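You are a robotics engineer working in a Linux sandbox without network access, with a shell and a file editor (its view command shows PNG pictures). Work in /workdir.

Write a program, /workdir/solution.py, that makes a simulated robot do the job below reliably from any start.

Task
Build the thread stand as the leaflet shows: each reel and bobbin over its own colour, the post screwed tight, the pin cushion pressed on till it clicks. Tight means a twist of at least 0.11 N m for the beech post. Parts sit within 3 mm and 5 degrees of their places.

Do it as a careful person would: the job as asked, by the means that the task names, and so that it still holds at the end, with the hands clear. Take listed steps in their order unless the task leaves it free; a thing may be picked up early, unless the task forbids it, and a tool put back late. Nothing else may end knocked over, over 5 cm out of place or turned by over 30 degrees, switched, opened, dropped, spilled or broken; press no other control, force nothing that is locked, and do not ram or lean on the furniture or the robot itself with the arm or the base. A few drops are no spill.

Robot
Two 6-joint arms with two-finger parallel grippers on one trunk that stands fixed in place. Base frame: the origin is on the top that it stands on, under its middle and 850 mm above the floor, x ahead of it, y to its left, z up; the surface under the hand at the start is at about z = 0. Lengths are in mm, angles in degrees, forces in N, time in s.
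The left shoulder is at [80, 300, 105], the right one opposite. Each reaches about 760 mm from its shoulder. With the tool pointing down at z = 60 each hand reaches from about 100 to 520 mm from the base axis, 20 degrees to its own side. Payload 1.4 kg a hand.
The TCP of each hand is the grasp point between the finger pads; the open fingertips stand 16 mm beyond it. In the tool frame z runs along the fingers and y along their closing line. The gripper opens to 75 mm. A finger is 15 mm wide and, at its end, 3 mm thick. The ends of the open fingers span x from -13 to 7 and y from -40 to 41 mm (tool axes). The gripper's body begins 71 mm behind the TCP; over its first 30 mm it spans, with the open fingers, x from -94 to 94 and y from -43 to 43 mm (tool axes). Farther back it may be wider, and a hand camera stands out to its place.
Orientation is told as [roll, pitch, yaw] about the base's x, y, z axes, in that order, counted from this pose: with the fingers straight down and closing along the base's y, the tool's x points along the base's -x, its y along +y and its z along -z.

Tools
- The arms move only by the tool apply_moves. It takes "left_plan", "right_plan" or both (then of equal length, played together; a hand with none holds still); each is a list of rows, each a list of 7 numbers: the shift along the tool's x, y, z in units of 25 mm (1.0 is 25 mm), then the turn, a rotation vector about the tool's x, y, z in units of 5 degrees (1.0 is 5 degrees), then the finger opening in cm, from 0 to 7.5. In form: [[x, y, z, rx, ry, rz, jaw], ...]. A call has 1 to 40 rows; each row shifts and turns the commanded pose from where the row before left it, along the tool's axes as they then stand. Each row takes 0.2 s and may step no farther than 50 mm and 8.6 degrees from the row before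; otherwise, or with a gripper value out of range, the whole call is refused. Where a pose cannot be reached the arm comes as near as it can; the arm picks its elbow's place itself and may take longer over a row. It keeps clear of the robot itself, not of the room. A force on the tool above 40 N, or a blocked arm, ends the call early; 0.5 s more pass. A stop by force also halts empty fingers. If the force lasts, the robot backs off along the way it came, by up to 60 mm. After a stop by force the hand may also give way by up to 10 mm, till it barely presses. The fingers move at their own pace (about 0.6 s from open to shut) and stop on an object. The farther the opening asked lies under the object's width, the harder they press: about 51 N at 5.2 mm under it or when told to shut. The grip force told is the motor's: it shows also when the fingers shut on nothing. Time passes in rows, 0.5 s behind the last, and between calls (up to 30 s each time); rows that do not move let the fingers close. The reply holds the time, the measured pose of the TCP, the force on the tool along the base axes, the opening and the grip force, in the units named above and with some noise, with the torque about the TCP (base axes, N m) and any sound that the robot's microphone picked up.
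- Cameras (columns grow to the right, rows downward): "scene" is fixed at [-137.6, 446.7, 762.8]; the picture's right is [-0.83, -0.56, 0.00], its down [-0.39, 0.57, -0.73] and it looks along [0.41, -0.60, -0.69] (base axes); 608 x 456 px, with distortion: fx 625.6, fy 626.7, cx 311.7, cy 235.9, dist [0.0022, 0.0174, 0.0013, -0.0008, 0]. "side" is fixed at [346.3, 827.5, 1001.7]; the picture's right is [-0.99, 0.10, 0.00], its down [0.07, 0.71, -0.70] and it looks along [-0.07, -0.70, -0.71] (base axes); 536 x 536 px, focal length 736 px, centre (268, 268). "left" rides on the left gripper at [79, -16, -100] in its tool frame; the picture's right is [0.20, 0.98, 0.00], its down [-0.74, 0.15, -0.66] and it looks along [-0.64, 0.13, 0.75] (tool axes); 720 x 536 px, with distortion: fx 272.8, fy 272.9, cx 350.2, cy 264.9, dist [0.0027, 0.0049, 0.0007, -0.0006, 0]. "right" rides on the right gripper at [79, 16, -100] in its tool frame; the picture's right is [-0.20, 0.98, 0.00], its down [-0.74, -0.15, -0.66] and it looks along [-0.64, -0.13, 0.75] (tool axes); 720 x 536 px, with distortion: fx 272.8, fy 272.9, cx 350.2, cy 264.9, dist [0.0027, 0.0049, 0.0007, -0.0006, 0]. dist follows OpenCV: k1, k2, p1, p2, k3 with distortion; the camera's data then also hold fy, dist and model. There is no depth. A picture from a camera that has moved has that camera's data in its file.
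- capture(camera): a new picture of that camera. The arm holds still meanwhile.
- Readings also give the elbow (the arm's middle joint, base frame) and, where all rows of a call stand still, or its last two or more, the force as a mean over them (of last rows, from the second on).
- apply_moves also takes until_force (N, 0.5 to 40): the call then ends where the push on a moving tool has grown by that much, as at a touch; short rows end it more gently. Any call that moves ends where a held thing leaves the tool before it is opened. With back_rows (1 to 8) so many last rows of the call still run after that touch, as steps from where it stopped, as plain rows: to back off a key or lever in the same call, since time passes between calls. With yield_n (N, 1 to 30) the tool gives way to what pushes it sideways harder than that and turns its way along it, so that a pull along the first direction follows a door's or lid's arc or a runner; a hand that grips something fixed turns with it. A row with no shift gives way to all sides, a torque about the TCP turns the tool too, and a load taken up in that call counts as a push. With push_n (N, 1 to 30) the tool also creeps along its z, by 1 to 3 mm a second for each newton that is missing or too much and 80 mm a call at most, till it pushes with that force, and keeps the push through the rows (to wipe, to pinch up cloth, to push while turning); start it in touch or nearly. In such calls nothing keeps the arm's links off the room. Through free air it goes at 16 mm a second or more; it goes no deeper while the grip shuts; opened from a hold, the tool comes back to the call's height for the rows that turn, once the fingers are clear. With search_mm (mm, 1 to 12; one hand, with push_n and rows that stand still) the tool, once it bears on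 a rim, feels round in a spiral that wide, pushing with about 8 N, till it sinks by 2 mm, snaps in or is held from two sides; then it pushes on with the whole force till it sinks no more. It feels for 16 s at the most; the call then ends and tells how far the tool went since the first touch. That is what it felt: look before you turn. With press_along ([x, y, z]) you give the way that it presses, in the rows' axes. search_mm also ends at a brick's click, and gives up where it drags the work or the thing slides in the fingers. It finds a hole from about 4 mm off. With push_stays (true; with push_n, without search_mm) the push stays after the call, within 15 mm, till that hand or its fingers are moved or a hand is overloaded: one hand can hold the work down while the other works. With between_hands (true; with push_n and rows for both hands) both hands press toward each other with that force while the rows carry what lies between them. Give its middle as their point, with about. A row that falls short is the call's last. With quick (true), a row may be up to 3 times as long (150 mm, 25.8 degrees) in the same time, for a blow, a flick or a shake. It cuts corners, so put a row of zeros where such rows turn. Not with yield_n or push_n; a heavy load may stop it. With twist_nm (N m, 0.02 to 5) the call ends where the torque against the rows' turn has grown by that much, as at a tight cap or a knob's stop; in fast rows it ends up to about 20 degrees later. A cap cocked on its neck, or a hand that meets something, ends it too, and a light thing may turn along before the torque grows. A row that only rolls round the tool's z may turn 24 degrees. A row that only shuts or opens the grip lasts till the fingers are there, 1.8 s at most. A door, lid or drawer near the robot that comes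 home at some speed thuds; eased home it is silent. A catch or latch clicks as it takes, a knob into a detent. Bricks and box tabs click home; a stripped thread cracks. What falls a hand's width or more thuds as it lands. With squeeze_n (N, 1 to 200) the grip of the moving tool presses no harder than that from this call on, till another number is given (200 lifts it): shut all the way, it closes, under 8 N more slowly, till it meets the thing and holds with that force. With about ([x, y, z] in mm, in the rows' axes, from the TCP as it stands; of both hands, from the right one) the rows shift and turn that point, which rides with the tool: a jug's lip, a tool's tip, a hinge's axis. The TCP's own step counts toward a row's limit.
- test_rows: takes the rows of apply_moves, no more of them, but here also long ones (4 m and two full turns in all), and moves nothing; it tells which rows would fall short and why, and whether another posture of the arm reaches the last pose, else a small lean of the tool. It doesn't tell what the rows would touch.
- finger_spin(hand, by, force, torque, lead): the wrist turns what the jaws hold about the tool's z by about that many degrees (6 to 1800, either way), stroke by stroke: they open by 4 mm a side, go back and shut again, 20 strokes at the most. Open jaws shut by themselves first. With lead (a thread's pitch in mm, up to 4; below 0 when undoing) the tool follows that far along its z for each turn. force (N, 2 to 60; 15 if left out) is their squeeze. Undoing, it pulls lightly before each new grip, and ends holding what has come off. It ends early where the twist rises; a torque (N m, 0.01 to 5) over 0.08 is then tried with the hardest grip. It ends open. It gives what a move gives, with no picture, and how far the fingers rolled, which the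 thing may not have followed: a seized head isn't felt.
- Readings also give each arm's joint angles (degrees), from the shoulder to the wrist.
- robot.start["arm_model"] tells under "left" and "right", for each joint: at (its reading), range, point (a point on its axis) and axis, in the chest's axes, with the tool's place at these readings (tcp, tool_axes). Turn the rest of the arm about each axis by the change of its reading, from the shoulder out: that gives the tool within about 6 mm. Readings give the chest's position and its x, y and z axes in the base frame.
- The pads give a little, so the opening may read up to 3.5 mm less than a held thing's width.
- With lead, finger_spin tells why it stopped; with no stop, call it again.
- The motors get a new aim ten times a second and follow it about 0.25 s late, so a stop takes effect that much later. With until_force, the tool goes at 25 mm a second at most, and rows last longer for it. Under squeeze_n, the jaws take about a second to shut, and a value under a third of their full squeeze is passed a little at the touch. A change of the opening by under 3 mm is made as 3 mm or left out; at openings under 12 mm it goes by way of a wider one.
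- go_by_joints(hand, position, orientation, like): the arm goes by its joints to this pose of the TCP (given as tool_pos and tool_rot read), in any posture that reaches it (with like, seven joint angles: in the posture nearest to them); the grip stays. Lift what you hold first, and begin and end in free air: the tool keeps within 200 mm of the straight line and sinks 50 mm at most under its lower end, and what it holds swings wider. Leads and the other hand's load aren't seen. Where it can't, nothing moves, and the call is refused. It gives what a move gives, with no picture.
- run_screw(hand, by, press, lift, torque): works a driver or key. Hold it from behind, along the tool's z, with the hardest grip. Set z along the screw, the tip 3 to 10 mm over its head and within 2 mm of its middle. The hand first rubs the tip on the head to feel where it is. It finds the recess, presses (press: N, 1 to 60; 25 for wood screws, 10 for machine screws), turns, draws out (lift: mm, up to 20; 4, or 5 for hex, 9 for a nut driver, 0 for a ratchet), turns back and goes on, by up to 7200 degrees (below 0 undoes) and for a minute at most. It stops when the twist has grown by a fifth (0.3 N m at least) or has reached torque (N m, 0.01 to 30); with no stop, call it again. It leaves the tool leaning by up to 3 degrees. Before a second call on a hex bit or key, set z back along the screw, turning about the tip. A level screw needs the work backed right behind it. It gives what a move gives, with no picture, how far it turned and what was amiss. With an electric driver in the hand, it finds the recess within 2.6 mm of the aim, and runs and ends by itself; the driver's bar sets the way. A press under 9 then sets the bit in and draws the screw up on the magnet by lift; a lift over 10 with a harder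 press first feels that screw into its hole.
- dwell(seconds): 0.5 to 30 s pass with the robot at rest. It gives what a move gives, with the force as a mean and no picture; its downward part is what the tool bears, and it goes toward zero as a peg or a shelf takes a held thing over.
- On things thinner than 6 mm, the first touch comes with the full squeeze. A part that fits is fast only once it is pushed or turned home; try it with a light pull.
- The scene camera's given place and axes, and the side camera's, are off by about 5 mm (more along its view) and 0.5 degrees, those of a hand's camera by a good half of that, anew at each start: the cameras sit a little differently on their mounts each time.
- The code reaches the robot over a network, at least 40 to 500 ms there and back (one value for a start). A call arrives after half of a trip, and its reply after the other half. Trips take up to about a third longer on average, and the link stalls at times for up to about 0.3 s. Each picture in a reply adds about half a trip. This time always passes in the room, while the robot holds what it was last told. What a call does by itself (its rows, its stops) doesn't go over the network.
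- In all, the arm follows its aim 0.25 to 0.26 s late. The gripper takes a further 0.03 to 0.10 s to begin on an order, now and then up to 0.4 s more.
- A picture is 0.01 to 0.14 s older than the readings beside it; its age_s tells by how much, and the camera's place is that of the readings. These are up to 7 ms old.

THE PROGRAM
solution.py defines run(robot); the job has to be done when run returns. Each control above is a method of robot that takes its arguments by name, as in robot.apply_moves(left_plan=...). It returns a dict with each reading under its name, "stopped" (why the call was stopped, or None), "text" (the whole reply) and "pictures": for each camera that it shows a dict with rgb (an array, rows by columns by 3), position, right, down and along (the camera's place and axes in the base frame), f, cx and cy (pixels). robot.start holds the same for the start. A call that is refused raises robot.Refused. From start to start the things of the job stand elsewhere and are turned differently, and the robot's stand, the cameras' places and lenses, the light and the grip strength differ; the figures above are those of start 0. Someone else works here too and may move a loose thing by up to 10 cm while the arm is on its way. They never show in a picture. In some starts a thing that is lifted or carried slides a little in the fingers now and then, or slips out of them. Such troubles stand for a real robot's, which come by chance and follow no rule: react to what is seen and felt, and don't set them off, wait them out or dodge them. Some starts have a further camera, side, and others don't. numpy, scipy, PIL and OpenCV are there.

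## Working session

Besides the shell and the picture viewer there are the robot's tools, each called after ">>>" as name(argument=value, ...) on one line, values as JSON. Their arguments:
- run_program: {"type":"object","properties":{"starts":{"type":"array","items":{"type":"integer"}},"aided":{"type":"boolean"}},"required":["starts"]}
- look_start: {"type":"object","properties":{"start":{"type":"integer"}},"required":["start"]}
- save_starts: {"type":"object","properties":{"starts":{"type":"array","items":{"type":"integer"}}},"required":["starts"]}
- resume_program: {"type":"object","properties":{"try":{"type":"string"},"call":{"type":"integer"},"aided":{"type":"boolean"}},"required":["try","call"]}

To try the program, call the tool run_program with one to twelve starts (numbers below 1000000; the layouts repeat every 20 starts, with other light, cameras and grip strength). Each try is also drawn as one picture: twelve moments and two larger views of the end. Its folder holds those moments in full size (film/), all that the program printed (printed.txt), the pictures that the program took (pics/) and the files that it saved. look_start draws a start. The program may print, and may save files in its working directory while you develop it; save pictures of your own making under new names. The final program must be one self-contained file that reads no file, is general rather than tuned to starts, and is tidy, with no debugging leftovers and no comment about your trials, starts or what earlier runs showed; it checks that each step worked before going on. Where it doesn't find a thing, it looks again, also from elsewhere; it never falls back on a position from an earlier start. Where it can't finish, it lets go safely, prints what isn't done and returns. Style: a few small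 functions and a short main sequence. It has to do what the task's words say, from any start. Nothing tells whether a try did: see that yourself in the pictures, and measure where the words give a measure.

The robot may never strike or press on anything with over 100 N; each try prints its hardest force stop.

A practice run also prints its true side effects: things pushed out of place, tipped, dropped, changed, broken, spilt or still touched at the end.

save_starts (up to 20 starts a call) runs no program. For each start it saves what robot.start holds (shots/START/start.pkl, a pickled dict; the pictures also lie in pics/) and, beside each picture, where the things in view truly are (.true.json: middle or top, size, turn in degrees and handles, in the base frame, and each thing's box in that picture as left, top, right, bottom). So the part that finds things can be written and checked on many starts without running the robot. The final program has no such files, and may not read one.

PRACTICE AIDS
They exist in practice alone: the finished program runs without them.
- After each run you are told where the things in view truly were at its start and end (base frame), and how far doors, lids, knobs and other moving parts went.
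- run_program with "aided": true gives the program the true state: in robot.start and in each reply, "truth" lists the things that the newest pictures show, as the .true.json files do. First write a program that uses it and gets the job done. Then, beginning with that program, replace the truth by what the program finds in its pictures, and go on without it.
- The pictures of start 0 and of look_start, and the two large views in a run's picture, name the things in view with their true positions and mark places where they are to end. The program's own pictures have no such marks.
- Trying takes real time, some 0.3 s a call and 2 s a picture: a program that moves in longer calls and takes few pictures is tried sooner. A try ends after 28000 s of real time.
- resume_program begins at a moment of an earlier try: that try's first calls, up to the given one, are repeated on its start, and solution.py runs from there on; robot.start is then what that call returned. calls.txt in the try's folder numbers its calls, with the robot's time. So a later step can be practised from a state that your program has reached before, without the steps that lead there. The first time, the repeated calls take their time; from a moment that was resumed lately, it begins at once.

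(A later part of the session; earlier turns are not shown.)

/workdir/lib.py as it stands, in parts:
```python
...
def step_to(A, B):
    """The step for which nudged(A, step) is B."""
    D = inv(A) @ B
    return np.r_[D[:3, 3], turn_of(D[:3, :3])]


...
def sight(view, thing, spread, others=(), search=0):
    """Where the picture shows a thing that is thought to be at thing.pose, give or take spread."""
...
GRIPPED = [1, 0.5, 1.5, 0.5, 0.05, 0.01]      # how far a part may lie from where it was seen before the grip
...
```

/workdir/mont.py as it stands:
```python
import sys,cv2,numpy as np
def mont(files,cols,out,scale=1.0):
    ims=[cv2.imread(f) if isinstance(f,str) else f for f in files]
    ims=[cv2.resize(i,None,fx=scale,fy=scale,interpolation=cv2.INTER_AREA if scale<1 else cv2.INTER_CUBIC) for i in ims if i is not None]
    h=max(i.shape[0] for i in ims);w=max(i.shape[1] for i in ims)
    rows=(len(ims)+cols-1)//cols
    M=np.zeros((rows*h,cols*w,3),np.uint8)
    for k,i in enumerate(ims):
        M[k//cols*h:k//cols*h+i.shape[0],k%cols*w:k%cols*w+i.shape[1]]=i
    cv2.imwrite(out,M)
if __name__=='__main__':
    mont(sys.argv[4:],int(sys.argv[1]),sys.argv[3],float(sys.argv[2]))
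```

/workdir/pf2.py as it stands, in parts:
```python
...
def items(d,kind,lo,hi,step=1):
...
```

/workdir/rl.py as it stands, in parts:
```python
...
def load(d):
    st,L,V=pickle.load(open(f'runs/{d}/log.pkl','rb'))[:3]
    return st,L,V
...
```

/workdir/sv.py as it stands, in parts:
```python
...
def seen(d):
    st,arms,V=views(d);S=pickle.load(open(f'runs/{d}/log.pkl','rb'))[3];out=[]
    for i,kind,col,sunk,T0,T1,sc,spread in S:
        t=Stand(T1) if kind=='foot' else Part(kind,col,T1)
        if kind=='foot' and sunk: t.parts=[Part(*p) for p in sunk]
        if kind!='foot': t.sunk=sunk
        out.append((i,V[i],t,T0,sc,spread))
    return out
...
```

```bash
cd /workdir; cat src/f_job.py src/g_steps.py src/z_dev.py; cat sv.py rl.py st.py
```

```text
# ---------------------------------------------------------------- planning

# Where each kind is gripped: height on the part, its width there, and how far beyond the TCP that lies.
HOLDS = {"post": (74, 26.6, 0), "spindle": (62, 5.6, 0), "reel": (38, 30.6, 0), "bobbin": (9, 20.4, 10),
         "cushion": (20, 46.4, 0)}
# How high over the foot each kind sits, and how far it slides from where it begins to go on.
SEATS = {"post": (1.3, 12.1), "spindle": (-18.6, PIN_LENGTH), "reel": (8.0, 62.4), "bobbin": (50.0, 20.4),
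         "cushion": (97.2, 11.4)}
ROOM = 8.0      # between each open finger and the part
WAY_ROOM = 16.0
HOVER = 52.0    # from where the hand looks at a part before it takes it
Plan = namedtuple("Plan", "arm tilt pick_swing place_swing")


def grip_pose(arm, part, T, tilt, swing):
    """The tool's pose for holding a part that is at T."""
    height, _, beyond = HOLDS[part.kind]
    return nudged(arm.facing(carry(T, UP * height), tilt, swing), [0, 0, -beyond, 0, 0, 0])


def obstacles(bench, part, around=None):
    """Points on all other things, but for those that stand right at a given place."""
    points = np.vstack([thing.skin() for thing in [bench.stand, *bench.parts] if thing is not part])
    return points if around is None else points[norm(points[:, :2] - around[:2], axis=1) > 18]


def clearance(T, opening, points, gap=False):
    near = points[norm(points - T[:3, 3], axis=1) < 190]
    camera_height = carry(T, [98, 0, -76])[2] - FOOT_TOP
    return Gripper(T, opening, (BODY, CAMERA)).distance(near, gap).min(initial=camera_height)


def best_swing(bench, arm, part, T, tilt, rise):
    """The merit of the best swing for gripping a part at T and moving it up by rise, and that swing."""
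    points, best = obstacles(bench, part, T[:3, 3]), (-np.inf, 0)
    for swing in sorted(range(-108, 109, 12), key=abs):
        poses = [raised(grip_pose(arm, part, T, tilt, swing), h) for h in np.linspace(0, rise, 4)]
        if 10 - abs(swing) / 25 > best[0] and all(arm.joints_for(P, 3) is not None for P in poses[::3]):
            room = min(clearance(P, HOLDS[part.kind][1] + 2 * ROOM, points) for P in poses)
            best = max(best, (min(room, 10) - abs(swing) / 25, swing))
    return best


def plan_for(bench, part, seat, rise):
    """The best arm and grip for taking a part to a seat."""
    merits = {}
    for arm, tilt in itertools.product(bench.arms, (6, 12, 17, 22, 28, 35, 42)):
        (pick, pick_swing), (place, place_swing) = (best_swing(bench, arm, part, T, tilt, h)
                                                    for T, h in ((part.pose, 30), (seat, rise)))
        strain = abs(tilt - 12) / 8 + norm(seat[:2, 3] - arm.base) / 150
        merits[Plan(arm, tilt, pick_swing, place_swing)] = min(pick, place) + (pick + place) / 10 - strain
    best = max(merits, key=merits.get)
    if merits[best] < -8:
        raise Failed(f"no arm has room to take the {part.name} to its place")
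    return best


def lifted(arm, T, rise):
    """T raised, and tilted as far as the arm's reach demands; None if that is of no avail."""
    axis = turn([0, 0, bearing(T[:2, 3] - arm.base)])[:, 1]
    for tilt in (0, -4, 4, -8, 8, -12, 12, -16, -20, -25, -30, -35):
        there = pose(T[:3, 3] + UP * rise, turn(tilt * axis) @ T[:3, :3])
        if arm.joints_for(there, 2.5) is not None:
            return there
    return None


def travel(bench, arm, goal, jaw=None):
    """Parks the other arm, then takes this one to the goal."""
    for other in bench.arms:
        if other is not arm and norm(other.tool[:2, 3] - overview_pose(other, *PARKED)[:2, 3]) > 30:
            cross(bench, other, overview_pose(other, *PARKED))
    cross(bench, arm, goal, jaw)


def cross(bench, arm, goal, jaw=None):
    """Takes the hand up, across on the lowest level that is clear, and down to the goal."""
    if goal is None or arm.joints_for(goal) is None:
        raise Failed(f"the {arm.side} arm does not reach that far")
    points, best, jaw = obstacles(bench, arm.held), (-np.inf, None), arm.jaw if jaw is None else jaw

    def room(q, opening, gap):
        T = arm.tool_at(q, arm.errors)
        return min(clearance(T, opening, points, gap), swept(arm, T, points)) if arm.fits(q, 0) else -np.inf
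    up, down, cramped = [arm.links], [arm.joints_for(goal)], np.inf
    for level in range(90, 286, 15):
        for column, T, opening in ((up, arm.tool, arm.opening), (down, goal, jaw)):
            there = lifted(arm, T, level - T[2, 3]) if level > T[2, 3] + 5 else None
            if there is not None:
                column.append(arm.joints_for(there))
                cramped = min(cramped, room(column[-1], opening, True) + WAY_ROOM - 3)
        across = np.linspace(up[-1], down[-1], int(np.abs(up[-1] - down[-1]).max() / 4) + 2)
        least = min(cramped, *(room(q, max(arm.opening, jaw), False) for q in across))
        if least > best[0]:
            best = least, up[1:], [*across[1:], *down[-2::-1]]
        if least > WAY_ROOM:
            break
    if best[0] < WAY_ROOM / 2:
        raise Failed(f"the {arm.side} arm finds no clear way to {goal[:3, 3].round()}")
    if best[1]:
        arm.go(best[1])
    arm.jaw = jaw
    arm.go(best[2])


def swept(arm, T, points):
    """The room round what the hand holds when it is at T."""
    if arm.held is None:
        return np.inf
    arm.held.pose = T @ arm.grasp
    return arm.held.distance(points).min(initial=arm.held.pose[2, 3] - FOOT_TOP + 18)


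# ---------------------------------------------------------------- handling

GRIPPED = [1, 0.5, 1.5, 0.5, 0.05, 0.01]      # how far a part may lie from where it was seen before the grip
SLID = [0.1, 0.3, 3, 0.1, 0.05, 0.01]         # how far it may slide in the fingers
TCP = np.zeros(3)


def see(bench, view, thing, spread, search=12, least=0.4):
    """Corrects a thing's pose by a view, if that shows it."""
    seen = sight(view, thing, spread, [t for t in [bench.stand, *bench.parts] if t is not thing], search)
    if seen.score > least:
        thing.pose = seen.pose
    return seen.score > least


def look_at_held(bench, arm, spread=SLID):
    arm.held.pose = arm.tool @ arm.grasp
    view = arm.look()
    if arm.opening < HOLDS[arm.held.kind][1] - 4.5:
        raise Failed(f"the {arm.held.name} is not in the hand")
    see(bench, view, arm.held, spread, 6, 0.65)
    arm.grasp = inv(arm.tool) @ arm.held.pose
    return view


def take(bench, part, plan):
    arm, width = plan.arm, HOLDS[part.kind][1]

    def grip():
        return grip_pose(arm, part, part.pose, plan.tilt, plan.pick_swing)
    travel(bench, arm, lifted(arm, grip(), HOVER), width + 2 * ROOM)
    if not see(bench, arm.look(), part, [5, 5, 2, 0.7, 0.7, 0.01], 15):
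        raise Failed(f"the {part.name} is not where it was")
    if norm(arm.tool[:2, 3] - grip()[:2, 3]) > 4:
        arm.move(lifted(arm, grip(), HOVER))
    arm.poise(grip())
    if not see(bench, arm.look(), part, [2, 2, 1, 0.5, 0.5, 0.01]):
        raise Failed(f"the {part.name} is not where it was")
    arm.aim(TCP, grip()[:3, 3], 1.3)
    for _ in range(3):
        if arm.tool[2, 3] > grip()[2, 3] + 2.5:
            arm.lower(TCP, grip()[2, 3])
    arm.set_jaw(0)
    grasp = inv(arm.tool) @ part.pose
    axis = grasp[:3, 2] * [1, 0, 1] / norm(grasp[::2, 2])
    arm.held, arm.grasp = part, pose(grasp[:3, 3] * [1, 0, 1], np.c_[np.cross([0, 1, 0], axis), [0, 1, 0], axis])
    part.sunk, arm.felt = 0.0, np.zeros(3)
    arm.line(raised(arm.tool, 25))
    look_at_held(bench, arm, GRIPPED)


def carrying_pose(arm, seat, swing):
    """The tool's pose at which the held part sits at the seat."""
    heading = bearing(seat[:2, 3] - arm.base) + swing - bearing(seat[:2, 0])
    return seat @ pose(R=turn([0, 0, heading])) @ inv(shifted(arm.grasp, arm.felt))


def held_off(bench, arm, place):
    """Where the held part is, counted from a place on the stand."""
    return carry(inv(bench.stand.pose), carry(arm.tool, arm.tip)) - place


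def look_at_both(bench, arm):
    if not see(bench, look_at_held(bench, arm), bench.stand, [3, 3, 2, 1, 1, 1]):
        raise Failed("the foot is not where it was")


def line_up(bench, arm, place, tolerance):
    """Aims the held part at a place on the stand just under it, and checks that by eye."""
    for _ in range(4):
        arm.aim(arm.tip, carry(bench.stand.pose, place), 0.8 * tolerance)
        look_at_both(bench, arm)
        if arm.off_line(arm.tip, carry(bench.stand.pose, place)) < tolerance:
            return


def lower_to(bench, arm, place):
    arm.lower(arm.tip, carry(bench.stand.pose, place)[2])


def learn_from_touch(bench, arm, rim):
    """The held part bears on a rim of known height: that tells how far along the camera's ray it is."""
    ray = arm.tip - arm.mount[:3, 3]
    arm.felt = arm.felt - ray * np.clip(held_off(bench, arm, rim)[2], -3, 3) / (arm.tool[2, :3] @ ray)


def let_go(arm, rise):
    part = arm.held
    part.pose = arm.tool @ arm.grasp
    arm.set_jaw(HOLDS[part.kind][1] + 2 * ROOM)
    arm.held = None
    arm.line(lifted(arm, arm.tool, rise))


# ---------------------------------------------------------------- the steps

TWIST = 0.18        # N m, with a margin over the 0.11 that count as tight
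PITCH = 1.0
FEELING = np.vstack([np.zeros((3, 3)), 0.9 * circle(6)])     # where a part is tried, one place after the other
STEPS = [("post", None)] + [(kind, ring) for kind in ("spindle", "reel", "bobbin")
                            for ring in ("green", "yellow", "blue", "red")] + [("cushion", None)]


def seat_of(kind, ring):
    return np.array([*RINGS.get(ring, (0, 0)), SEATS[kind][0]])


def start_on(bench, plan, seat):
    """Lowers the held part until it has begun to go on its seat; after each miss it lifts and aims anew."""
    arm, part = plan.arm, plan.arm.held
    entry = seat + UP * SEATS[part.kind][1]
    travel(bench, arm, carrying_pose(arm, bench.stand.pose @ pose(entry + UP * 18), plan.place_swing))
    look_at_both(bench, arm)
    arm.poise(carrying_pose(arm, bench.stand.pose @ pose(entry), plan.place_swing))
    for offset in FEELING:
        n = len(arm.robot.log)
        line_up(bench, arm, entry + offset, 1.2 if part.kind in ("reel", "bobbin") else 0.55)
        print('lined', len(arm.robot.log) - n, held_off(bench, arm, entry), round(arm.off_line(arm.tip, carry(bench.stand.pose, entry + offset)), 2), round(lean_of(inv(bench.stand.pose) @ arm.tool @ arm.grasp), 1), end=' ')
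        lower_to(bench, arm, entry - UP * 11)
        look_at_both(bench, arm)
        print('lowered', held_off(bench, arm, entry), arm.reply[arm.side + '_ft_force'])
        if held_off(bench, arm, entry)[2] < -3.5:
            return
        learn_from_touch(bench, arm, entry)
        lower_to(bench, arm, entry + UP * POISE)
    raise Failed(f"the {part.name} does not go on")


def slide_home(bench, plan, seat):
    arm = plan.arm
    arm.poise(carrying_pose(arm, bench.stand.pose @ pose(seat), plan.place_swing))
    lower_to(bench, arm, seat - UP * 4)
    print('home', held_off(bench, arm, seat), arm.reply[arm.side + '_ft_force'])


def screw_tight(bench, post, seat):
    """Turns the post, which stands on its stud, until the twist has twice risen to what is asked."""
    def grip(arm):
        return raised(grip_pose(arm, post, bench.stand.pose @ pose(seat), 0, 0), 5)
    arms = [arm for arm in bench.arms if arm.joints_for(grip(arm), 2) is not None]
    if not arms:
        raise Failed("no hand reaches straight over the post")
    arm = min(arms, key=lambda a: norm(a.base - post.pose[:2, 3]))
    travel(bench, arm, lifted(arm, grip(arm), HOVER), HOLDS["post"][1] + 2 * ROOM)
    for _ in range(10):
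        post.pose = bench.stand.pose @ pose(seat + UP * 2)
        view = arm.look()
        if not (see(bench, view, bench.stand, [3, 3, 2, 1, 1, 1]) and see(bench, view, post, [2, 2, 3, 1, 1, 0.01])):
            raise Failed("the post is not on its stud")
        arm.line(lifted(arm, grip(arm), 14))
        arm.line(grip(arm))
        rolled, tight = arm.spin(360, TWIST, PITCH)
        print('spin', rolled, tight, carry(inv(bench.stand.pose), post.pose[:3, 3]))
        arm.line(lifted(arm, grip(arm), 14))
        if tight and rolled < 20:
            return arm
    raise Failed("the post does not get tight")


def confirm(bench, arm, part, seat):
    view = arm.look()
    see(bench, view, bench.stand, [3, 3, 2, 1, 1, 1])
    part.pose, part.sunk = bench.stand.pose @ pose(seat), max(-seat[2], 0)
    if not see(bench, view, part, [2, 2, 3, 2, 2, 0.01], 8):
        raise Failed(f"the {part.name} is not on its seat")
    print('confirm', part.name, step_to(bench.stand.pose @ pose(seat), part.pose))
    part.pose = pose(seat)
    bench.parts.remove(part)
    bench.stand.parts.append(part)


def mount(bench, kind, ring):
    seat = seat_of(kind, ring)
    parts = [p for p in bench.parts if p.kind == kind and (kind not in ("reel", "bobbin") or p.colour == ring)]
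    if not parts:
        raise Failed(f"the {kind} is not to be seen")
    part = min(parts, key=lambda p: p.pose[1, 3])
    plan = plan_for(bench, part, bench.stand.pose @ pose(seat), SEATS[kind][1] + 18)
    arm = plan.arm
    print(kind, ring, arm.side, plan[1:])
    take(bench, part, plan)
    start_on(bench, plan, seat)
    if kind == "cushion":
        print(arm.press(25), text(arm.robot.log[-2][2]), held_off(bench, arm, seat))
    elif kind != "post":
        slide_home(bench, plan, seat)
    let_go(arm, 30)
    if kind == "post":
        arm = screw_tight(bench, part, seat)
    confirm(bench, arm, part, seat)

# ---- development only
import pickle, time, traceback
np.set_printoptions(precision=2, suppress=True, linewidth=200)
class Tap:
    def __init__(s, robot):
        s.robot, s.start, s.Refused, s.log, s.truth = robot, robot.start, robot.Refused, [], robot.start.get('truth')
    def __getattr__(s, name):
        def call(**kw):
            o = getattr(s.robot, name)(**kw)
            s.truth = o.get('truth', s.truth)
            s.log.append((name, kw, o))
            return o
        return call
def truth(robot, word):
    return [t for t in robot.truth if word in t['name']]
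_look = Arm.look
VIEWS = []
def look(self):
    v = _look(self)
    VIEWS.append((len(self.robot.log) - 1, self.side, v.joints, v.opening, v.gripper.pose, v.pose))
    return v
Arm.look = look
_survey = Bench.survey
def survey(b):
    st = b.arms[0].robot.start
    key = repr((st['left_tool_pos'], st['right_tool_pos']))
    if key in CACHE:
        arms, foot, parts = CACHE[key]
        for a, (e, m) in zip(b.arms, arms):
            a.errors, a.mount = np.array(e), np.array(m)
            a.move(above(a, a.tool[:3, 3], height=175)); park(a)
        b.stand.pose = np.array(foot)
        b.parts = [Part(k, c, np.array(T)) for k, c, T in parts]
    else:
        _survey(b)
    c = ([(a.errors.tolist(), a.mount.tolist()) for a in b.arms], b.stand.pose.tolist(), [(p.kind, p.colour, p.pose.tolist()) for p in b.parts])
    pickle.dump((key, c), open('survey.pkl', 'wb'))
    pickle.dump([(a.errors, a.mount) for a in b.arms] + [b.stand.pose], open('cal.pkl', 'wb'))
Bench.survey = survey
_see = see
def see(bench, view, thing, spread, *a):
    before = thing.pose
    _sight = globals()['sight']; got = []
    def sight_(*a, **k):
        got.append(_sight(*a, **k)); return got[-1]
    globals()['sight'] = sight_
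    try: ok = _see(bench, view, thing, spread, *a)
    finally: globals()['sight'] = _sight
    SEEN.append((VIEWS[-1][0], thing.kind, getattr(thing, 'colour', None), getattr(thing, 'sunk', 0) if thing.kind != 'foot' else [(p.kind, p.colour, p.pose) for p in thing.parts], before, thing.pose, got[-1].score, spread))
    if VERBOSE or got[-1].score < 0.5: print(' see', VIEWS[-1][0], thing.name, round(got[-1].score, 2), got[-1].count, step_to(before, thing.pose)[:5].round(1))
    return ok
SEEN = []
_run = run
def run(robot):
    tap = Tap(robot)
    try:
        _run(tap)
    except Exception:
        print(traceback.format_exc()[-1500:])
    finally:
        for n, kw, o in tap.log:
            for p in o.get('pictures', {}).values():
                p['rgb'] = cv2.imencode('.png', p['rgb'])[1]
        pickle.dump((robot.start, tap.log, VIEWS, SEEN, SENDS), open('log.pkl', 'wb'))

def enc(o):
    if isinstance(o, (Bench, Arm, Chain, Stand, Part)):
        return ('obj', type(o).__name__, {k: enc(v) for k, v in o.__dict__.items() if k not in ('robot', 'reply')})
    if isinstance(o, list): return [enc(v) for v in o]
    if isinstance(o, np.ndarray): return ('arr', o.tolist())
    if isinstance(o, np.generic): return o.item()
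    return o
def dec(o, robot):
    if isinstance(o, tuple) and o[0] == 'obj':
        x = globals()[o[1]].__new__(globals()[o[1]]); x.__dict__.update({k: dec(v, robot) for k, v in o[2].items()})
        if o[1] in ('Arm', 'Bench'): x.robot, x.reply = robot, robot.start
        return x
    if isinstance(o, tuple) and o[0] == 'arr': return np.array(o[1])
    if isinstance(o, list): return [dec(v, robot) for v in o]
    return o
STATES = {}
def checkpoint(b, name):
    r = b.arms[0].robot
    STATES[name] = (len(r.log), enc(b)); pickle.dump(STATES, open('states.pkl', 'wb'))
    print('==', name, len(r.log))
def tr(robot, word, near=0):
    ts = [t for t in robot.truth if word in t['name'] and 'tray' not in t['name']]
    t = min(ts, key=lambda t: norm(np.array(t['centre']) - near), default=None)
    return t and (t['centre'], t['yaw'], t['tilt'], t['foot_top_z'][0])
def text(o): return [l for l in o['text'].split('\n') if not l.startswith(('left_', 'right_', 'chest', 'right joints', 'left joints'))]
SENDS = []
_send = Arm.send
def send(self, commands, *a, **k):
    m0, c0 = self.motors, self.command
    _send(self, commands, *a, **k)
    SENDS.append((len(self.robot.log) - 1, self.side, m0, c0, self.command, self.motors, self.tool, len(commands)))
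Arm.send = send
from ov import *
import sys
def seen(d):
    st,arms,V=views(d);S=pickle.load(open(f'runs/{d}/log.pkl','rb'))[3];out=[]
    for i,kind,col,sunk,T0,T1,sc,spread in S:
        t=Stand(T1) if kind=='foot' else Part(kind,col,T1)
        if kind=='foot' and sunk: t.parts=[Part(*p) for p in sunk]
        if kind!='foot': t.sunk=sunk
        out.append((i,V[i],t,T0,sc,spread))
    return out
if __name__=='__main__':
    want=[int(a) for a in sys.argv[2].split(',')];foot=len(sys.argv)>3 and 'f' in sys.argv[3];draw=not(len(sys.argv)>3 and 'n' in sys.argv[3])
    ims=[]
    for i,v,t,T0,sc,sp in seen(sys.argv[1]):
        if i in want and (t.kind=='foot')==foot:
            im=crop(v,t,size=460,pad=20,draw=draw);cv2.putText(im,f'{i} {sc:.2f}',(5,20),0,.7,(255,255,255),2);ims.append(im)
    save(ims,min(4,len(ims)))
import pickle,cv2,numpy as np
np.set_printoptions(precision=2,suppress=True,linewidth=200)
def load(d):
    st,L,V=pickle.load(open(f'runs/{d}/log.pkl','rb'))[:3]
    return st,L,V
def pic(o,c):
    p=dict(o['pictures'][c]);p['rgb']=cv2.imdecode(p['rgb'],1);return p
if __name__=='__main__':
    import sys
    st,L,V=load(sys.argv[1]);a,b=int(sys.argv[2]),int(sys.argv[3])
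    for i,(n,kw,o) in list(enumerate(L))[a:b]:
        k={x:(len(y) if 'plan' in x else y) for x,y in kw.items()}
        h='left' if 'left_plan' in kw or kw.get('hand')=='left' else 'right'
        t=[l for l in o['text'].split('\n') if not l.startswith(('left_','right_','chest','t:'))]
        print(i,n,k,o.get('t'),o.get(h+'_tool_pos'),o.get(h+'_ft_force'),o.get(h+'_grip_width'),o.get('stopped'),' | '.join(t)[:int(sys.argv[4]) if len(sys.argv)>4 else 200] if n!='capture' else '')
from lib import *
import pickle
np.set_printoptions(precision=2,suppress=True,linewidth=200)
def dec(o):
    if isinstance(o, tuple) and o[0] == 'obj':
        x = globals()[o[1]].__new__(globals()[o[1]]); x.__dict__.update({k: dec(v) for k, v in o[2].items()}); return x
    if isinstance(o, tuple) and o[0] == 'arr': return np.array(o[1])
    if isinstance(o, list): return [dec(v) for v in o]
    return o
def state(d,n): return dec(pickle.load(open(f'runs/{d}/states.pkl','rb'))[n][1])
```

```bash
cd /workdir; ls runs; cat runs/023_start21/printed.txt | cut -c1-220
```

```text
002_start0
003_start0
003_start10
003_start17
004_start17
005_start17
006_start17
007_start17
008_start17
009_start17
010_start17
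011_start17
012_start17
013_start17
014_start17
015_start17
016_start17
017_start17
018_start17
019_start17
020_start17
021_start17
022_start17
023_start0
023_start21
023_start30
023_start4
errors [[-0.4, -0.4, -0.7, 1.6, -1.9, 4.5], [0.6, -1.0, -1.5, 1.5, 0.6, -2.6]] 14
post None left (12, 0, 0)
lined 19 [ 0.77 -1.17  8.26] 0.35 1.5 lowered [-0.6   0.91 -8.2 ] [-1.1, 2.7, 2.3]
spin 360.0 False [-0.26 -0.27  4.54]
spin 360.0 False [0.29 0.19 4.35]
spin 360.0 False [0.01 0.05 3.46]
spin 360.0 False [ 0.01 -0.02  2.53]
spin 23.0 True [-0.05 -0.06  1.59]
spin 4.0 True [0.   0.33 1.45]
confirm wood post [-0.01  0.01  0.06 -0.25  0.25 -0.  ]
== 1 136
spindle green right (17, -12, 0)
lined 3 [0.94 0.66 6.33] 0.3 1.2 lowered [-0.46 -0.46 -9.61] [-0.3, -0.5, -0.4]
home [-0.56 -0.36 -0.7 ] [0.4, -0.4, 3.8]
confirm brass spindle [-0.49 -0.43  0.11  0.08 -0.06 -0.  ]
== 2 163
spindle yellow left (12, 0, 0)
lined 10 [ 0.81 -0.24  5.43] 0.45 1.0 lowered [-1.48  1.24 -9.71] [-1.6, 2.3, -0.7]
home [-0.67  1.08  0.69] [-1.3, 1.1, 3.1]
confirm brass spindle [ 0.14  0.74 -0.09 -0.68 -1.16 -0.  ]
== 3 198
spindle blue left (12, 0, 0)
lined 13 [ 0.19 -0.72  5.64] 0.26 0.7 lowered [-0.81  0.97 -7.02] [-1.5, 0.9, -0.6]
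home [-0.7   0.94  0.56] [-3.0, 4.0, 1.6]
confirm brass spindle [-0.41  0.28 -0.32 -0.07  0.12  0.  ]
== 4 236
spindle red left (22, 0, 0)
lined 7 [ 0.84 -1.    6.86] 0.14 1.7 lowered [ -0.49   0.4  -11.61] [-1.2, 1.1, -0.7]
home [-0.85  0.25 -0.05] [-1.0, 0.9, 3.3]
confirm brass spindle [-0.14 -0.3   0.28 -0.33 -0.09 -0.  ]
== 5 268
reel green right (22, 48, 12)
 see 283 green reel 0.43 168 [-0.  0.  0. -0. -0.]
 see 288 green reel 0.46 168 [0. 0. 0. 0. 0.]
 see 294 green reel 0.45 168 [0. 0. 0. 0. 0.]
 see 297 green reel 0.45 168 [ 0. -0. -0.  0. -0.]
lined 12 [ 0.3  -0.64  6.26] 0.76 1.3  see 299 green reel 0.45 168 [ 0.  0.  0. -0. -0.]
lowered [ 1.97  0.68 -0.75] [-2.5, -1.3, 4.6]
 see 304 green reel 0.46 168 [ 0.  0. -0. -0.  0.]
 see 308 green reel 0.46 168 [ 0.  0.  0. -0.  0.]
lined 8 [-0.42  0.08  7.14] 0.39 1.2  see 310 green reel 0.46 168 [-0.  0.  0. -0. -0.]
lowered [ 2.01  2.04 -0.08] [-1.7, -1.5, 4.7]
 see 314 green reel 0.46 168 [ 0.  0. -0. -0. -0.]
lined 3 [0.31 0.76 6.27] 0.77 0.9  see 316 green reel 0.46 168 [-0.  0. -0. -0. -0.]
lowered [-0.18  0.45 -9.85] [-0.6, -1.7, -0.9]
home [-0.1   0.35  0.16] [-2.3, -0.2, 3.4]
confirm green reel [-0.25 -0.08  0.68  0.62 -1.24 -0.  ]
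== 6 323
reel yellow right (12, -36, 36)
lined 3 [0.6  0.76 4.96] 0.95 1.1 lowered [ 0.31  0.5  -8.76] [-1.0, -1.2, -0.8]
home [-1.21 -1.03 -1.23] [-1.2, -0.5, 1.5]
confirm yellow reel [-0.96 -0.61  0.09  1.05 -0.29  0.  ]
== 7 351
reel blue right (22, 0, 0)
lined 3 [0.29 0.97 7.94] 0.95 1.5 lowered [ -0.46   0.32 -10.83] [-0.3, -0.7, 0.2]
home [-0.61 -0.29  1.21] [-2.0, -3.2, 7.7]
confirm blue reel [ 0.3   0.42  0.07  0.81 -0.98 -0.  ]
== 8 379
reel red right (28, 0, -24)
lined 3 [0.68 0.19 7.78] 0.76 1.5 lowered [  0.24  -0.12 -10.28] [-1.2, -1.3, -0.9]
home [-1.15 -0.84  0.81] [-1.5, -2.2, 3.1]
confirm red reel [ 0.68 -0.13  0.59  1.14 -1.7  -0.  ]
== 9 407
bobbin green right (12, -12, 0)
 see 412 green bobbin 0.47 68 [ 0.2  0.8 -0.1 -0.   0. ]
 see 418 green bobbin 0.25 47 [ 0.  0.  0.  0. -0.]
lined 3 [ 0.22 -0.1   5.52] 0.27 1.1 lowered [ 0.21 -0.38 -1.76] [-3.6, -1.2, 4.0]
lined 3 [-0.36 -0.64  7.05] 0.75 1.5 lowered [-0.28 -0.37  0.4 ] [-3.2, -1.5, 5.5]
lined 2 [0.55 0.11 5.9 ] 0.58 1.4 lowered [ 0.88  0.37 -0.24] [-2.3, -1.9, 4.8]
lined 2 [0.8  0.38 7.76] 0.36 1.3 lowered [0.71 0.38 0.01] [-2.1, -1.5, 6.4]
lined 2 [0.77 0.45 8.55] 0.52 1.6 lowered [ 1.24  0.82 -0.06] [-2.8, -1.5, 4.6]
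lined 3 [-0.29 -0.06  6.52] 0.89 0.6 lowered [-0.17 -0.09 -0.15] [-2.4, -1.0, 5.4]
lined 2 [-0.07  0.26  6.29] 0.87 0.3 lowered [0.48 0.66 0.21] [-2.9, -2.9, 4.6]
lined 3 [-0.53 -0.11  6.44] 0.64 0.1 lowered [-0.31 -0.02 -0.2 ] [-2.5, -1.1, 5.0]
lined 3 [-0.14 -0.81  8.34] 0.53 0.0 lowered [ 0.21 -0.85 -0.28] [-3.1, -1.0, 6.0]
FAILED the green bobbin does not go on 474
[('brass spindle', [260.0, -7.0, 54.0], 0), ('red cotton reel', [259.0, -8.0, 57.0], 0), ('brass spindle', [252.0, -103.0, 54.0], 0), ('blue cotton reel', [252.0, -103.0, 57.0], 0), ('brass spindle', [355.0, -15.0, 54.0]
== fail 476
```

```bash
cd /workdir; cat ov.py; ls runs/023_start21 runs/023_start21/film; python3 sv.py 023_start21 283,299,316,322,412,414,418,424
```

```text
from lib import *
from rl import *
from mont import mont
class Rb: pass
def views(d,cal=None):
    st,L,V=load(d);rb=Rb();rb.start=st
    arms={h:Arm(rb,h) if len(st['pictures'])>1 else None for h in('right','left')}
    if cal:
        c=pickle.load(open(f'runs/{d}/cal.pkl','rb'))
        for a,(e,m) in zip(arms.values(),c): a.errors,a.mount=e,m
    out={}
    for i,h,j,w,Tg,Tc,*extra in V:
        v=View(pic(L[i][2],h));v.arm,v.joints,v.opening=arms[h],j,w;v.truth=L[i][2].get('truth')
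        if cal: arms[h].locate(v)
        else: v.gripper=Gripper(Tg,w);v.pose=Tc
        out[i]=v;v.extra=extra
    return st,arms,out
def crop(v,thing,T=None,k=6,pad=12,draw=True,size=420,others=()):
    old=thing.pose
    if T is not None: thing.pose=T
    o=v.outline(thing,others)
    P=v.pixels(carry(thing.pose,np.array([r[0] for r in thing.outline(v.pose[:3,3])])));thing.pose=old
    c=(P.min(0)+P.max(0))/2;half=(P.max(0)-P.min(0)).max()/2+pad;k=size/2/half
    M=np.array([[-k,0,size/2+k*c[0]],[0,-k,size/2+k*c[1]]])
    im=cv2.warpAffine(v.rgb,M,(size,size),flags=cv2.INTER_CUBIC).clip(0,255).astype(np.uint8)
    if draw:
        for p in o.pixels: cv2.circle(im,tuple((M@np.r_[p,1]).round().astype(int).tolist()),1,(0,255,255),-1)
    return im
def save(ims,cols,name='v/m1.png'):
    s=ims[0].shape;ims=list(ims)+[np.zeros(s,np.uint8)]*(-len(ims)%cols)
    cv2.imwrite(name,np.vstack([np.hstack(ims[i:i+cols]) for i in range(0,len(ims),cols)])[...,::-1])
def rect(v,T,R,H,k=6,z0=-12):
    eye=carry(inv(T),v.pose[:3,3]);b=np.radians(bearing(eye));d=norm(eye[:2])
    r,z=np.meshgrid(np.arange(-R,R,1/k),np.arange(H,z0,-1/k))
    a=b+np.sign(r)*np.arccos(np.clip(np.abs(r)/d,-1,1))
    P=np.stack([np.abs(r)*np.cos(a),np.abs(r)*np.sin(a),z],-1)
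    px=v.pixels(carry(T,P)).astype('f');im=cv2.remap(v.rgb,px[...,0],px[...,1],cv2.INTER_CUBIC).clip(0,255).astype(np.uint8)
    for zz in range(-10,int(H),5):
        y=int((H-zz)*k);im[y,::(3 if zz%10==0 else 8)]=(0,255,255)
        if zz%10==0: cv2.putText(im,str(zz),(0,y-2),0,.4,(0,0,255),1)
    for rr in range(-int(R//5)*5,int(R),5): im[::8,int((rr+R)*k)]=(0,255,255)
    return im
runs/023_start21:
cal.pkl
calls.txt
film
film.png
log.pkl
pics
printed.txt
solution.py
states.pkl
survey.pkl

runs/023_start21/film:
00_0s.png
01_25s.png
02_51s.png
03_77s.png
04_121s.png
05_152s.png
06_271s.png
07_370s.png
08_456s.png
09_563s.png
10_698s.png
11_793s.pngTraceback (most recent call last):
  File "/workdir/sv.py", line 14, in <module>
    for i,v,t,T0,sc,sp in seen(sys.argv[1]):
                          ~~~~^^^^^^^^^^^^^
  File "/workdir/sv.py", line 4, in seen
    st,arms,V=views(d);S=pickle.load(open(f'runs/{d}/log.pkl','rb'))[3];out=[]
              ~~~~~^^^
  File "/workdir/ov.py", line 7, in views
    arms={h:Arm(rb,h) if len(st['pictures'])>1 else None for h in('right','left')}
            ~~~^^^^^^
  File "/workdir/lib.py", line 588, in __init__
    self.relax()
    ~~~~~~~~~~^^
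  File "/workdir/lib.py", line 650, in relax
    self.read(self.robot.go_by_joints(hand=self.side, position=T[:3, 3].tolist(), orientation=told_angles(T).tolist(),
              ^^^^^^^^^^^^^^^^^^^^^^^
AttributeError: 'Rb' object has no attribute 'go_by_joints'
```

View /workdir/v/m1.png

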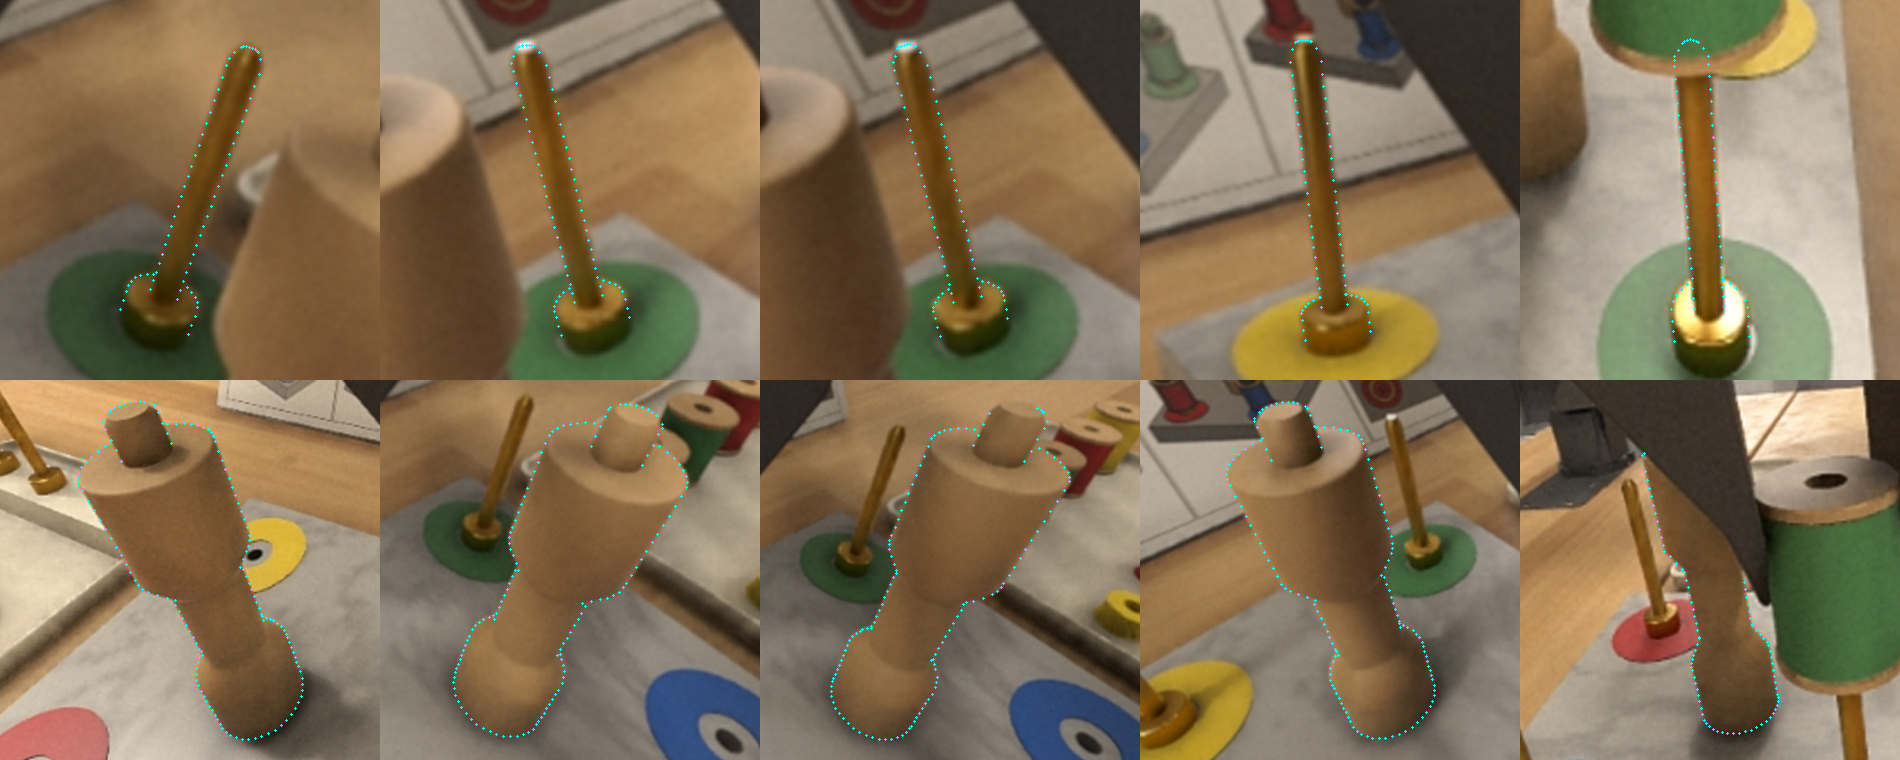

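```bash
cd /workdir; sed -i 's/^class Rb: pass/class Rb: pass\nArm.relax=lambda s:None/' ov.py; python3 sv.py 023_start21 283,299,316,322,412,414,418,424
```

```text
(no output)
```

View /workdir/v/m1.png

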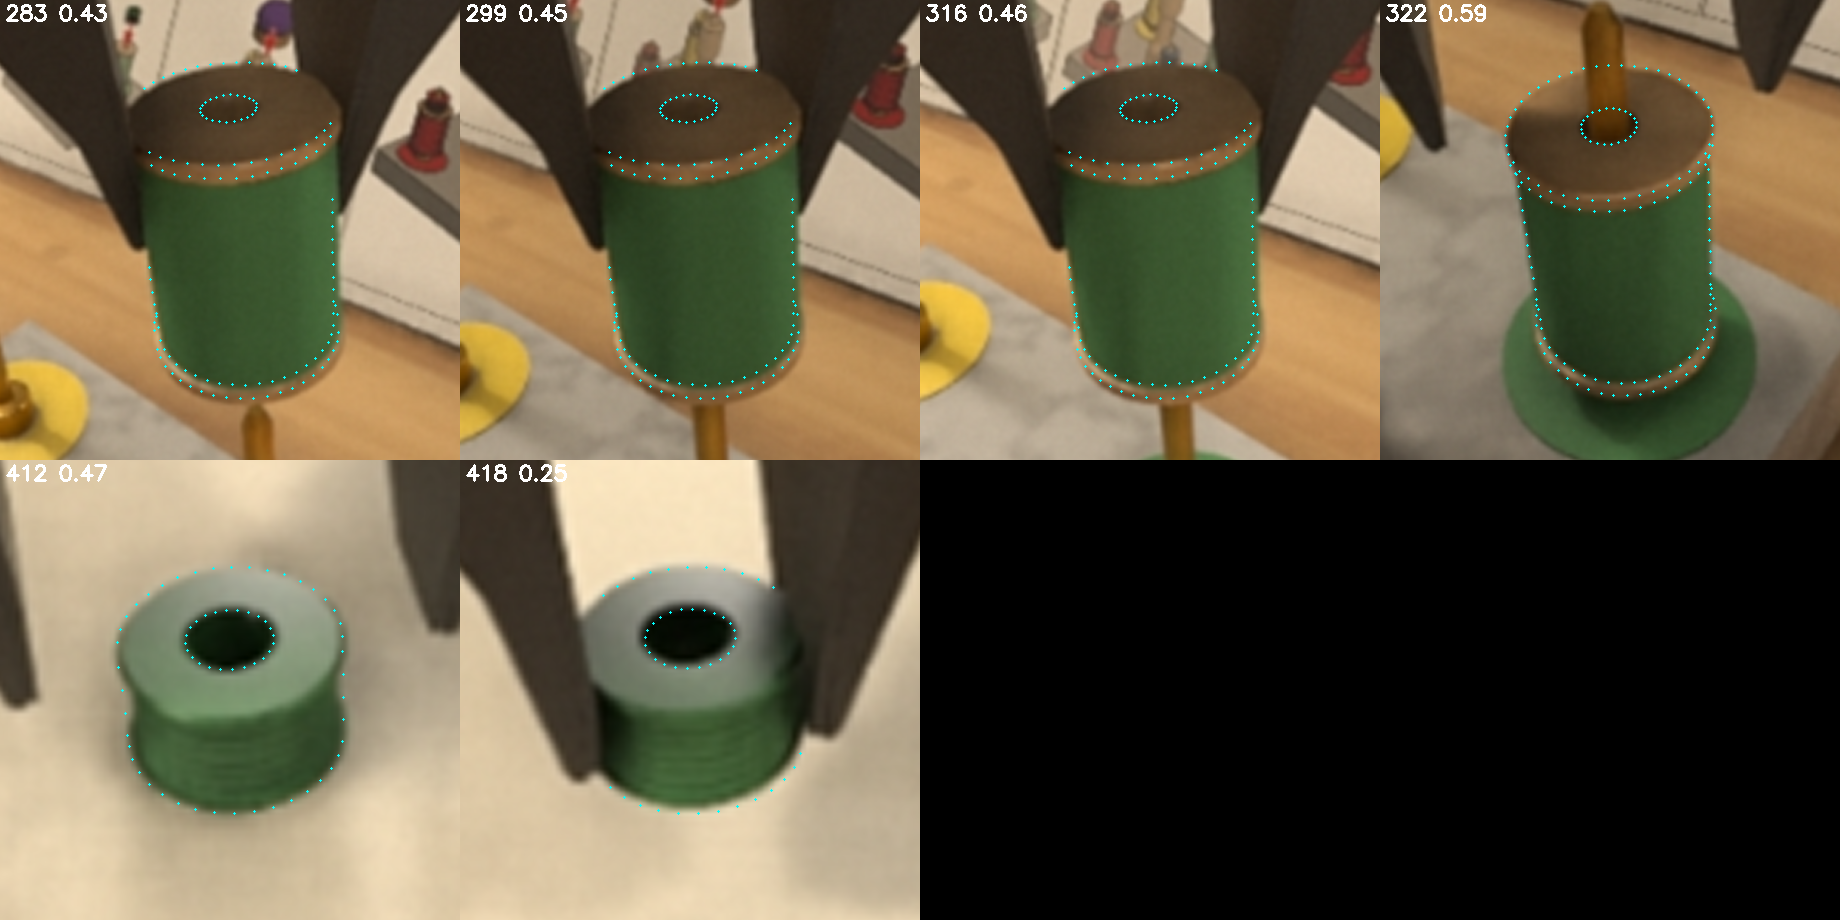

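```bash
cd /workdir; python3 - <<'E'
import json,glob,collections
S=collections.defaultdict(set)
for f in glob.glob('shots/*/pics/*scene*.true.json')+glob.glob('shots/*/*scene*.true.json'):
    for t in json.load(open(f)) if isinstance(json.load(open(f)),list) else json.load(open(f))['things']:
        S[t['name']].add(tuple(t.get('size',())))
for k,v in S.items(): print(k,sorted(v)[:6],len(v))
print(t)
E
cat > t10.py <<'E'
from sv import *
for d in ('023_start21','023_start0','023_start30'):
  for i,v,t,T0,sc,sp in seen(d):
    if t.kind in('reel',) and sp==GRIPPED:
        t.pose=T0
        for spr in (GRIPPED,[3,3,3,3,3,.01]):
            s=sight(v,t,spr,(),6)
            print(d,i,t.name,round(sc,2),round(s.score,2),step_to(T0,s.pose)[:5],round(v.opening,1),end=' | ')
        print()
E
python3 t10.py
```

```text
stone stand foot [(156.0, 156.0, 41.0)] 1
brass spindle [(15.0, 15.0, 89.0)] 1
red cotton reel [(31.0, 31.0, 42.0)] 1
red machine bobbin [(21.0, 21.0, 12.0)] 1
blue cotton reel [(31.0, 31.0, 42.0)] 1
blue machine bobbin [(21.0, 21.0, 12.0)] 1
yellow cotton reel [(31.0, 31.0, 42.0)] 1
yellow machine bobbin [(21.0, 21.0, 12.0)] 1
green cotton reel [(31.0, 31.0, 42.0)] 1
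green machine bobbin [(21.0, 21.0, 12.0)] 1
beech post [(27.0, 27.0, 107.0)] 1
purple pin cushion [(47.0, 47.0, 36.0)] 1
reel tray [(210.0, 160.0, 12.0)] 1
spindle tray [(190.0, 160.0, 26.0)] 1
{'name': 'reel tray', 'centre': [295.0, -277.0, 6.0], 'size': [210.0, 160.0, 12.0], 'yaw': -89.0, 'tilt': 0, 'foot_top_z': [0.0, 12.0], 'box': [103, 240, 243, 340]}
023_start21 280 green reel 0.6 0.6 [-0.7  -0.36 -0.19  0.1  -0.  ] 28.0 | 023_start21 280 green reel 0.6 0.61 [-0.95 -0.57  0.04 -0.43 -0.31] 28.0 | 
023_start21 334 yellow reel 0.71 0.71 [ 0.69 -0.22 -0.86 -0.05 -0.  ] 30.0 | 023_start21 334 yellow reel 0.71 0.73 [ 1.24 -0.36 -1.08 -0.39 -0.56] 30.0 | 
023_start21 362 blue reel 0.59 0.59 [ 0.61 -0.25  0.25 -0.03 -0.  ] 28.0 | 023_start21 362 blue reel 0.59 0.57 [ 0.56 -0.28  0.69 -0.34 -0.71] 28.0 | 
023_start21 390 red reel 0.63 0.63 [ 0.01 -0.04  0.23 -0.07  0.  ] 30.0 | 023_start21 390 red reel 0.63 0.65 [ 0.1  -0.09  0.17 -0.16  0.07] 30.0 | 
023_start0 312 green reel 0.55 0.55 [-1.07 -0.24 -0.65  0.08 -0.  ] 27.7 | 023_start0 312 green reel 0.55 0.63 [-2.43 -0.51  0.66 -0.51 -1.19] 27.7 | 
023_start30 327 green reel 0.55 0.55 [-1.29 -0.36 -0.5   0.08 -0.  ] 27.8 | 023_start30 327 green reel 0.55 0.57 [-1.95 -0.48  0.27 -0.2  -0.31] 27.8 | 
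023_start30 360 yellow reel 0.74 0.74 [ 0.64 -0.09 -0.2   0.   -0.  ] 30.0 | 023_start30 360 yellow reel 0.74 0.73 [ 1.06 -0.14 -0.38  0.01 -0.38] 30.0 | 
023_start30 388 blue reel 0.66 0.66 [ 0.6  -0.17 -0.17  0.02 -0.  ] 29.3 | 023_start30 388 blue reel 0.66 0.74 [ 1.17 -0.35 -0.01 -0.32 -1.05] 29.3 | 
023_start30 419 red reel 0.74 0.74 [ 0.31 -0.22  0.21 -0.07  0.  ] 29.3 | 023_start30 419 red reel 0.74 0.77 [ 0.63 -0.39 -0.13 -0.32  0.63] 29.3 | 
```

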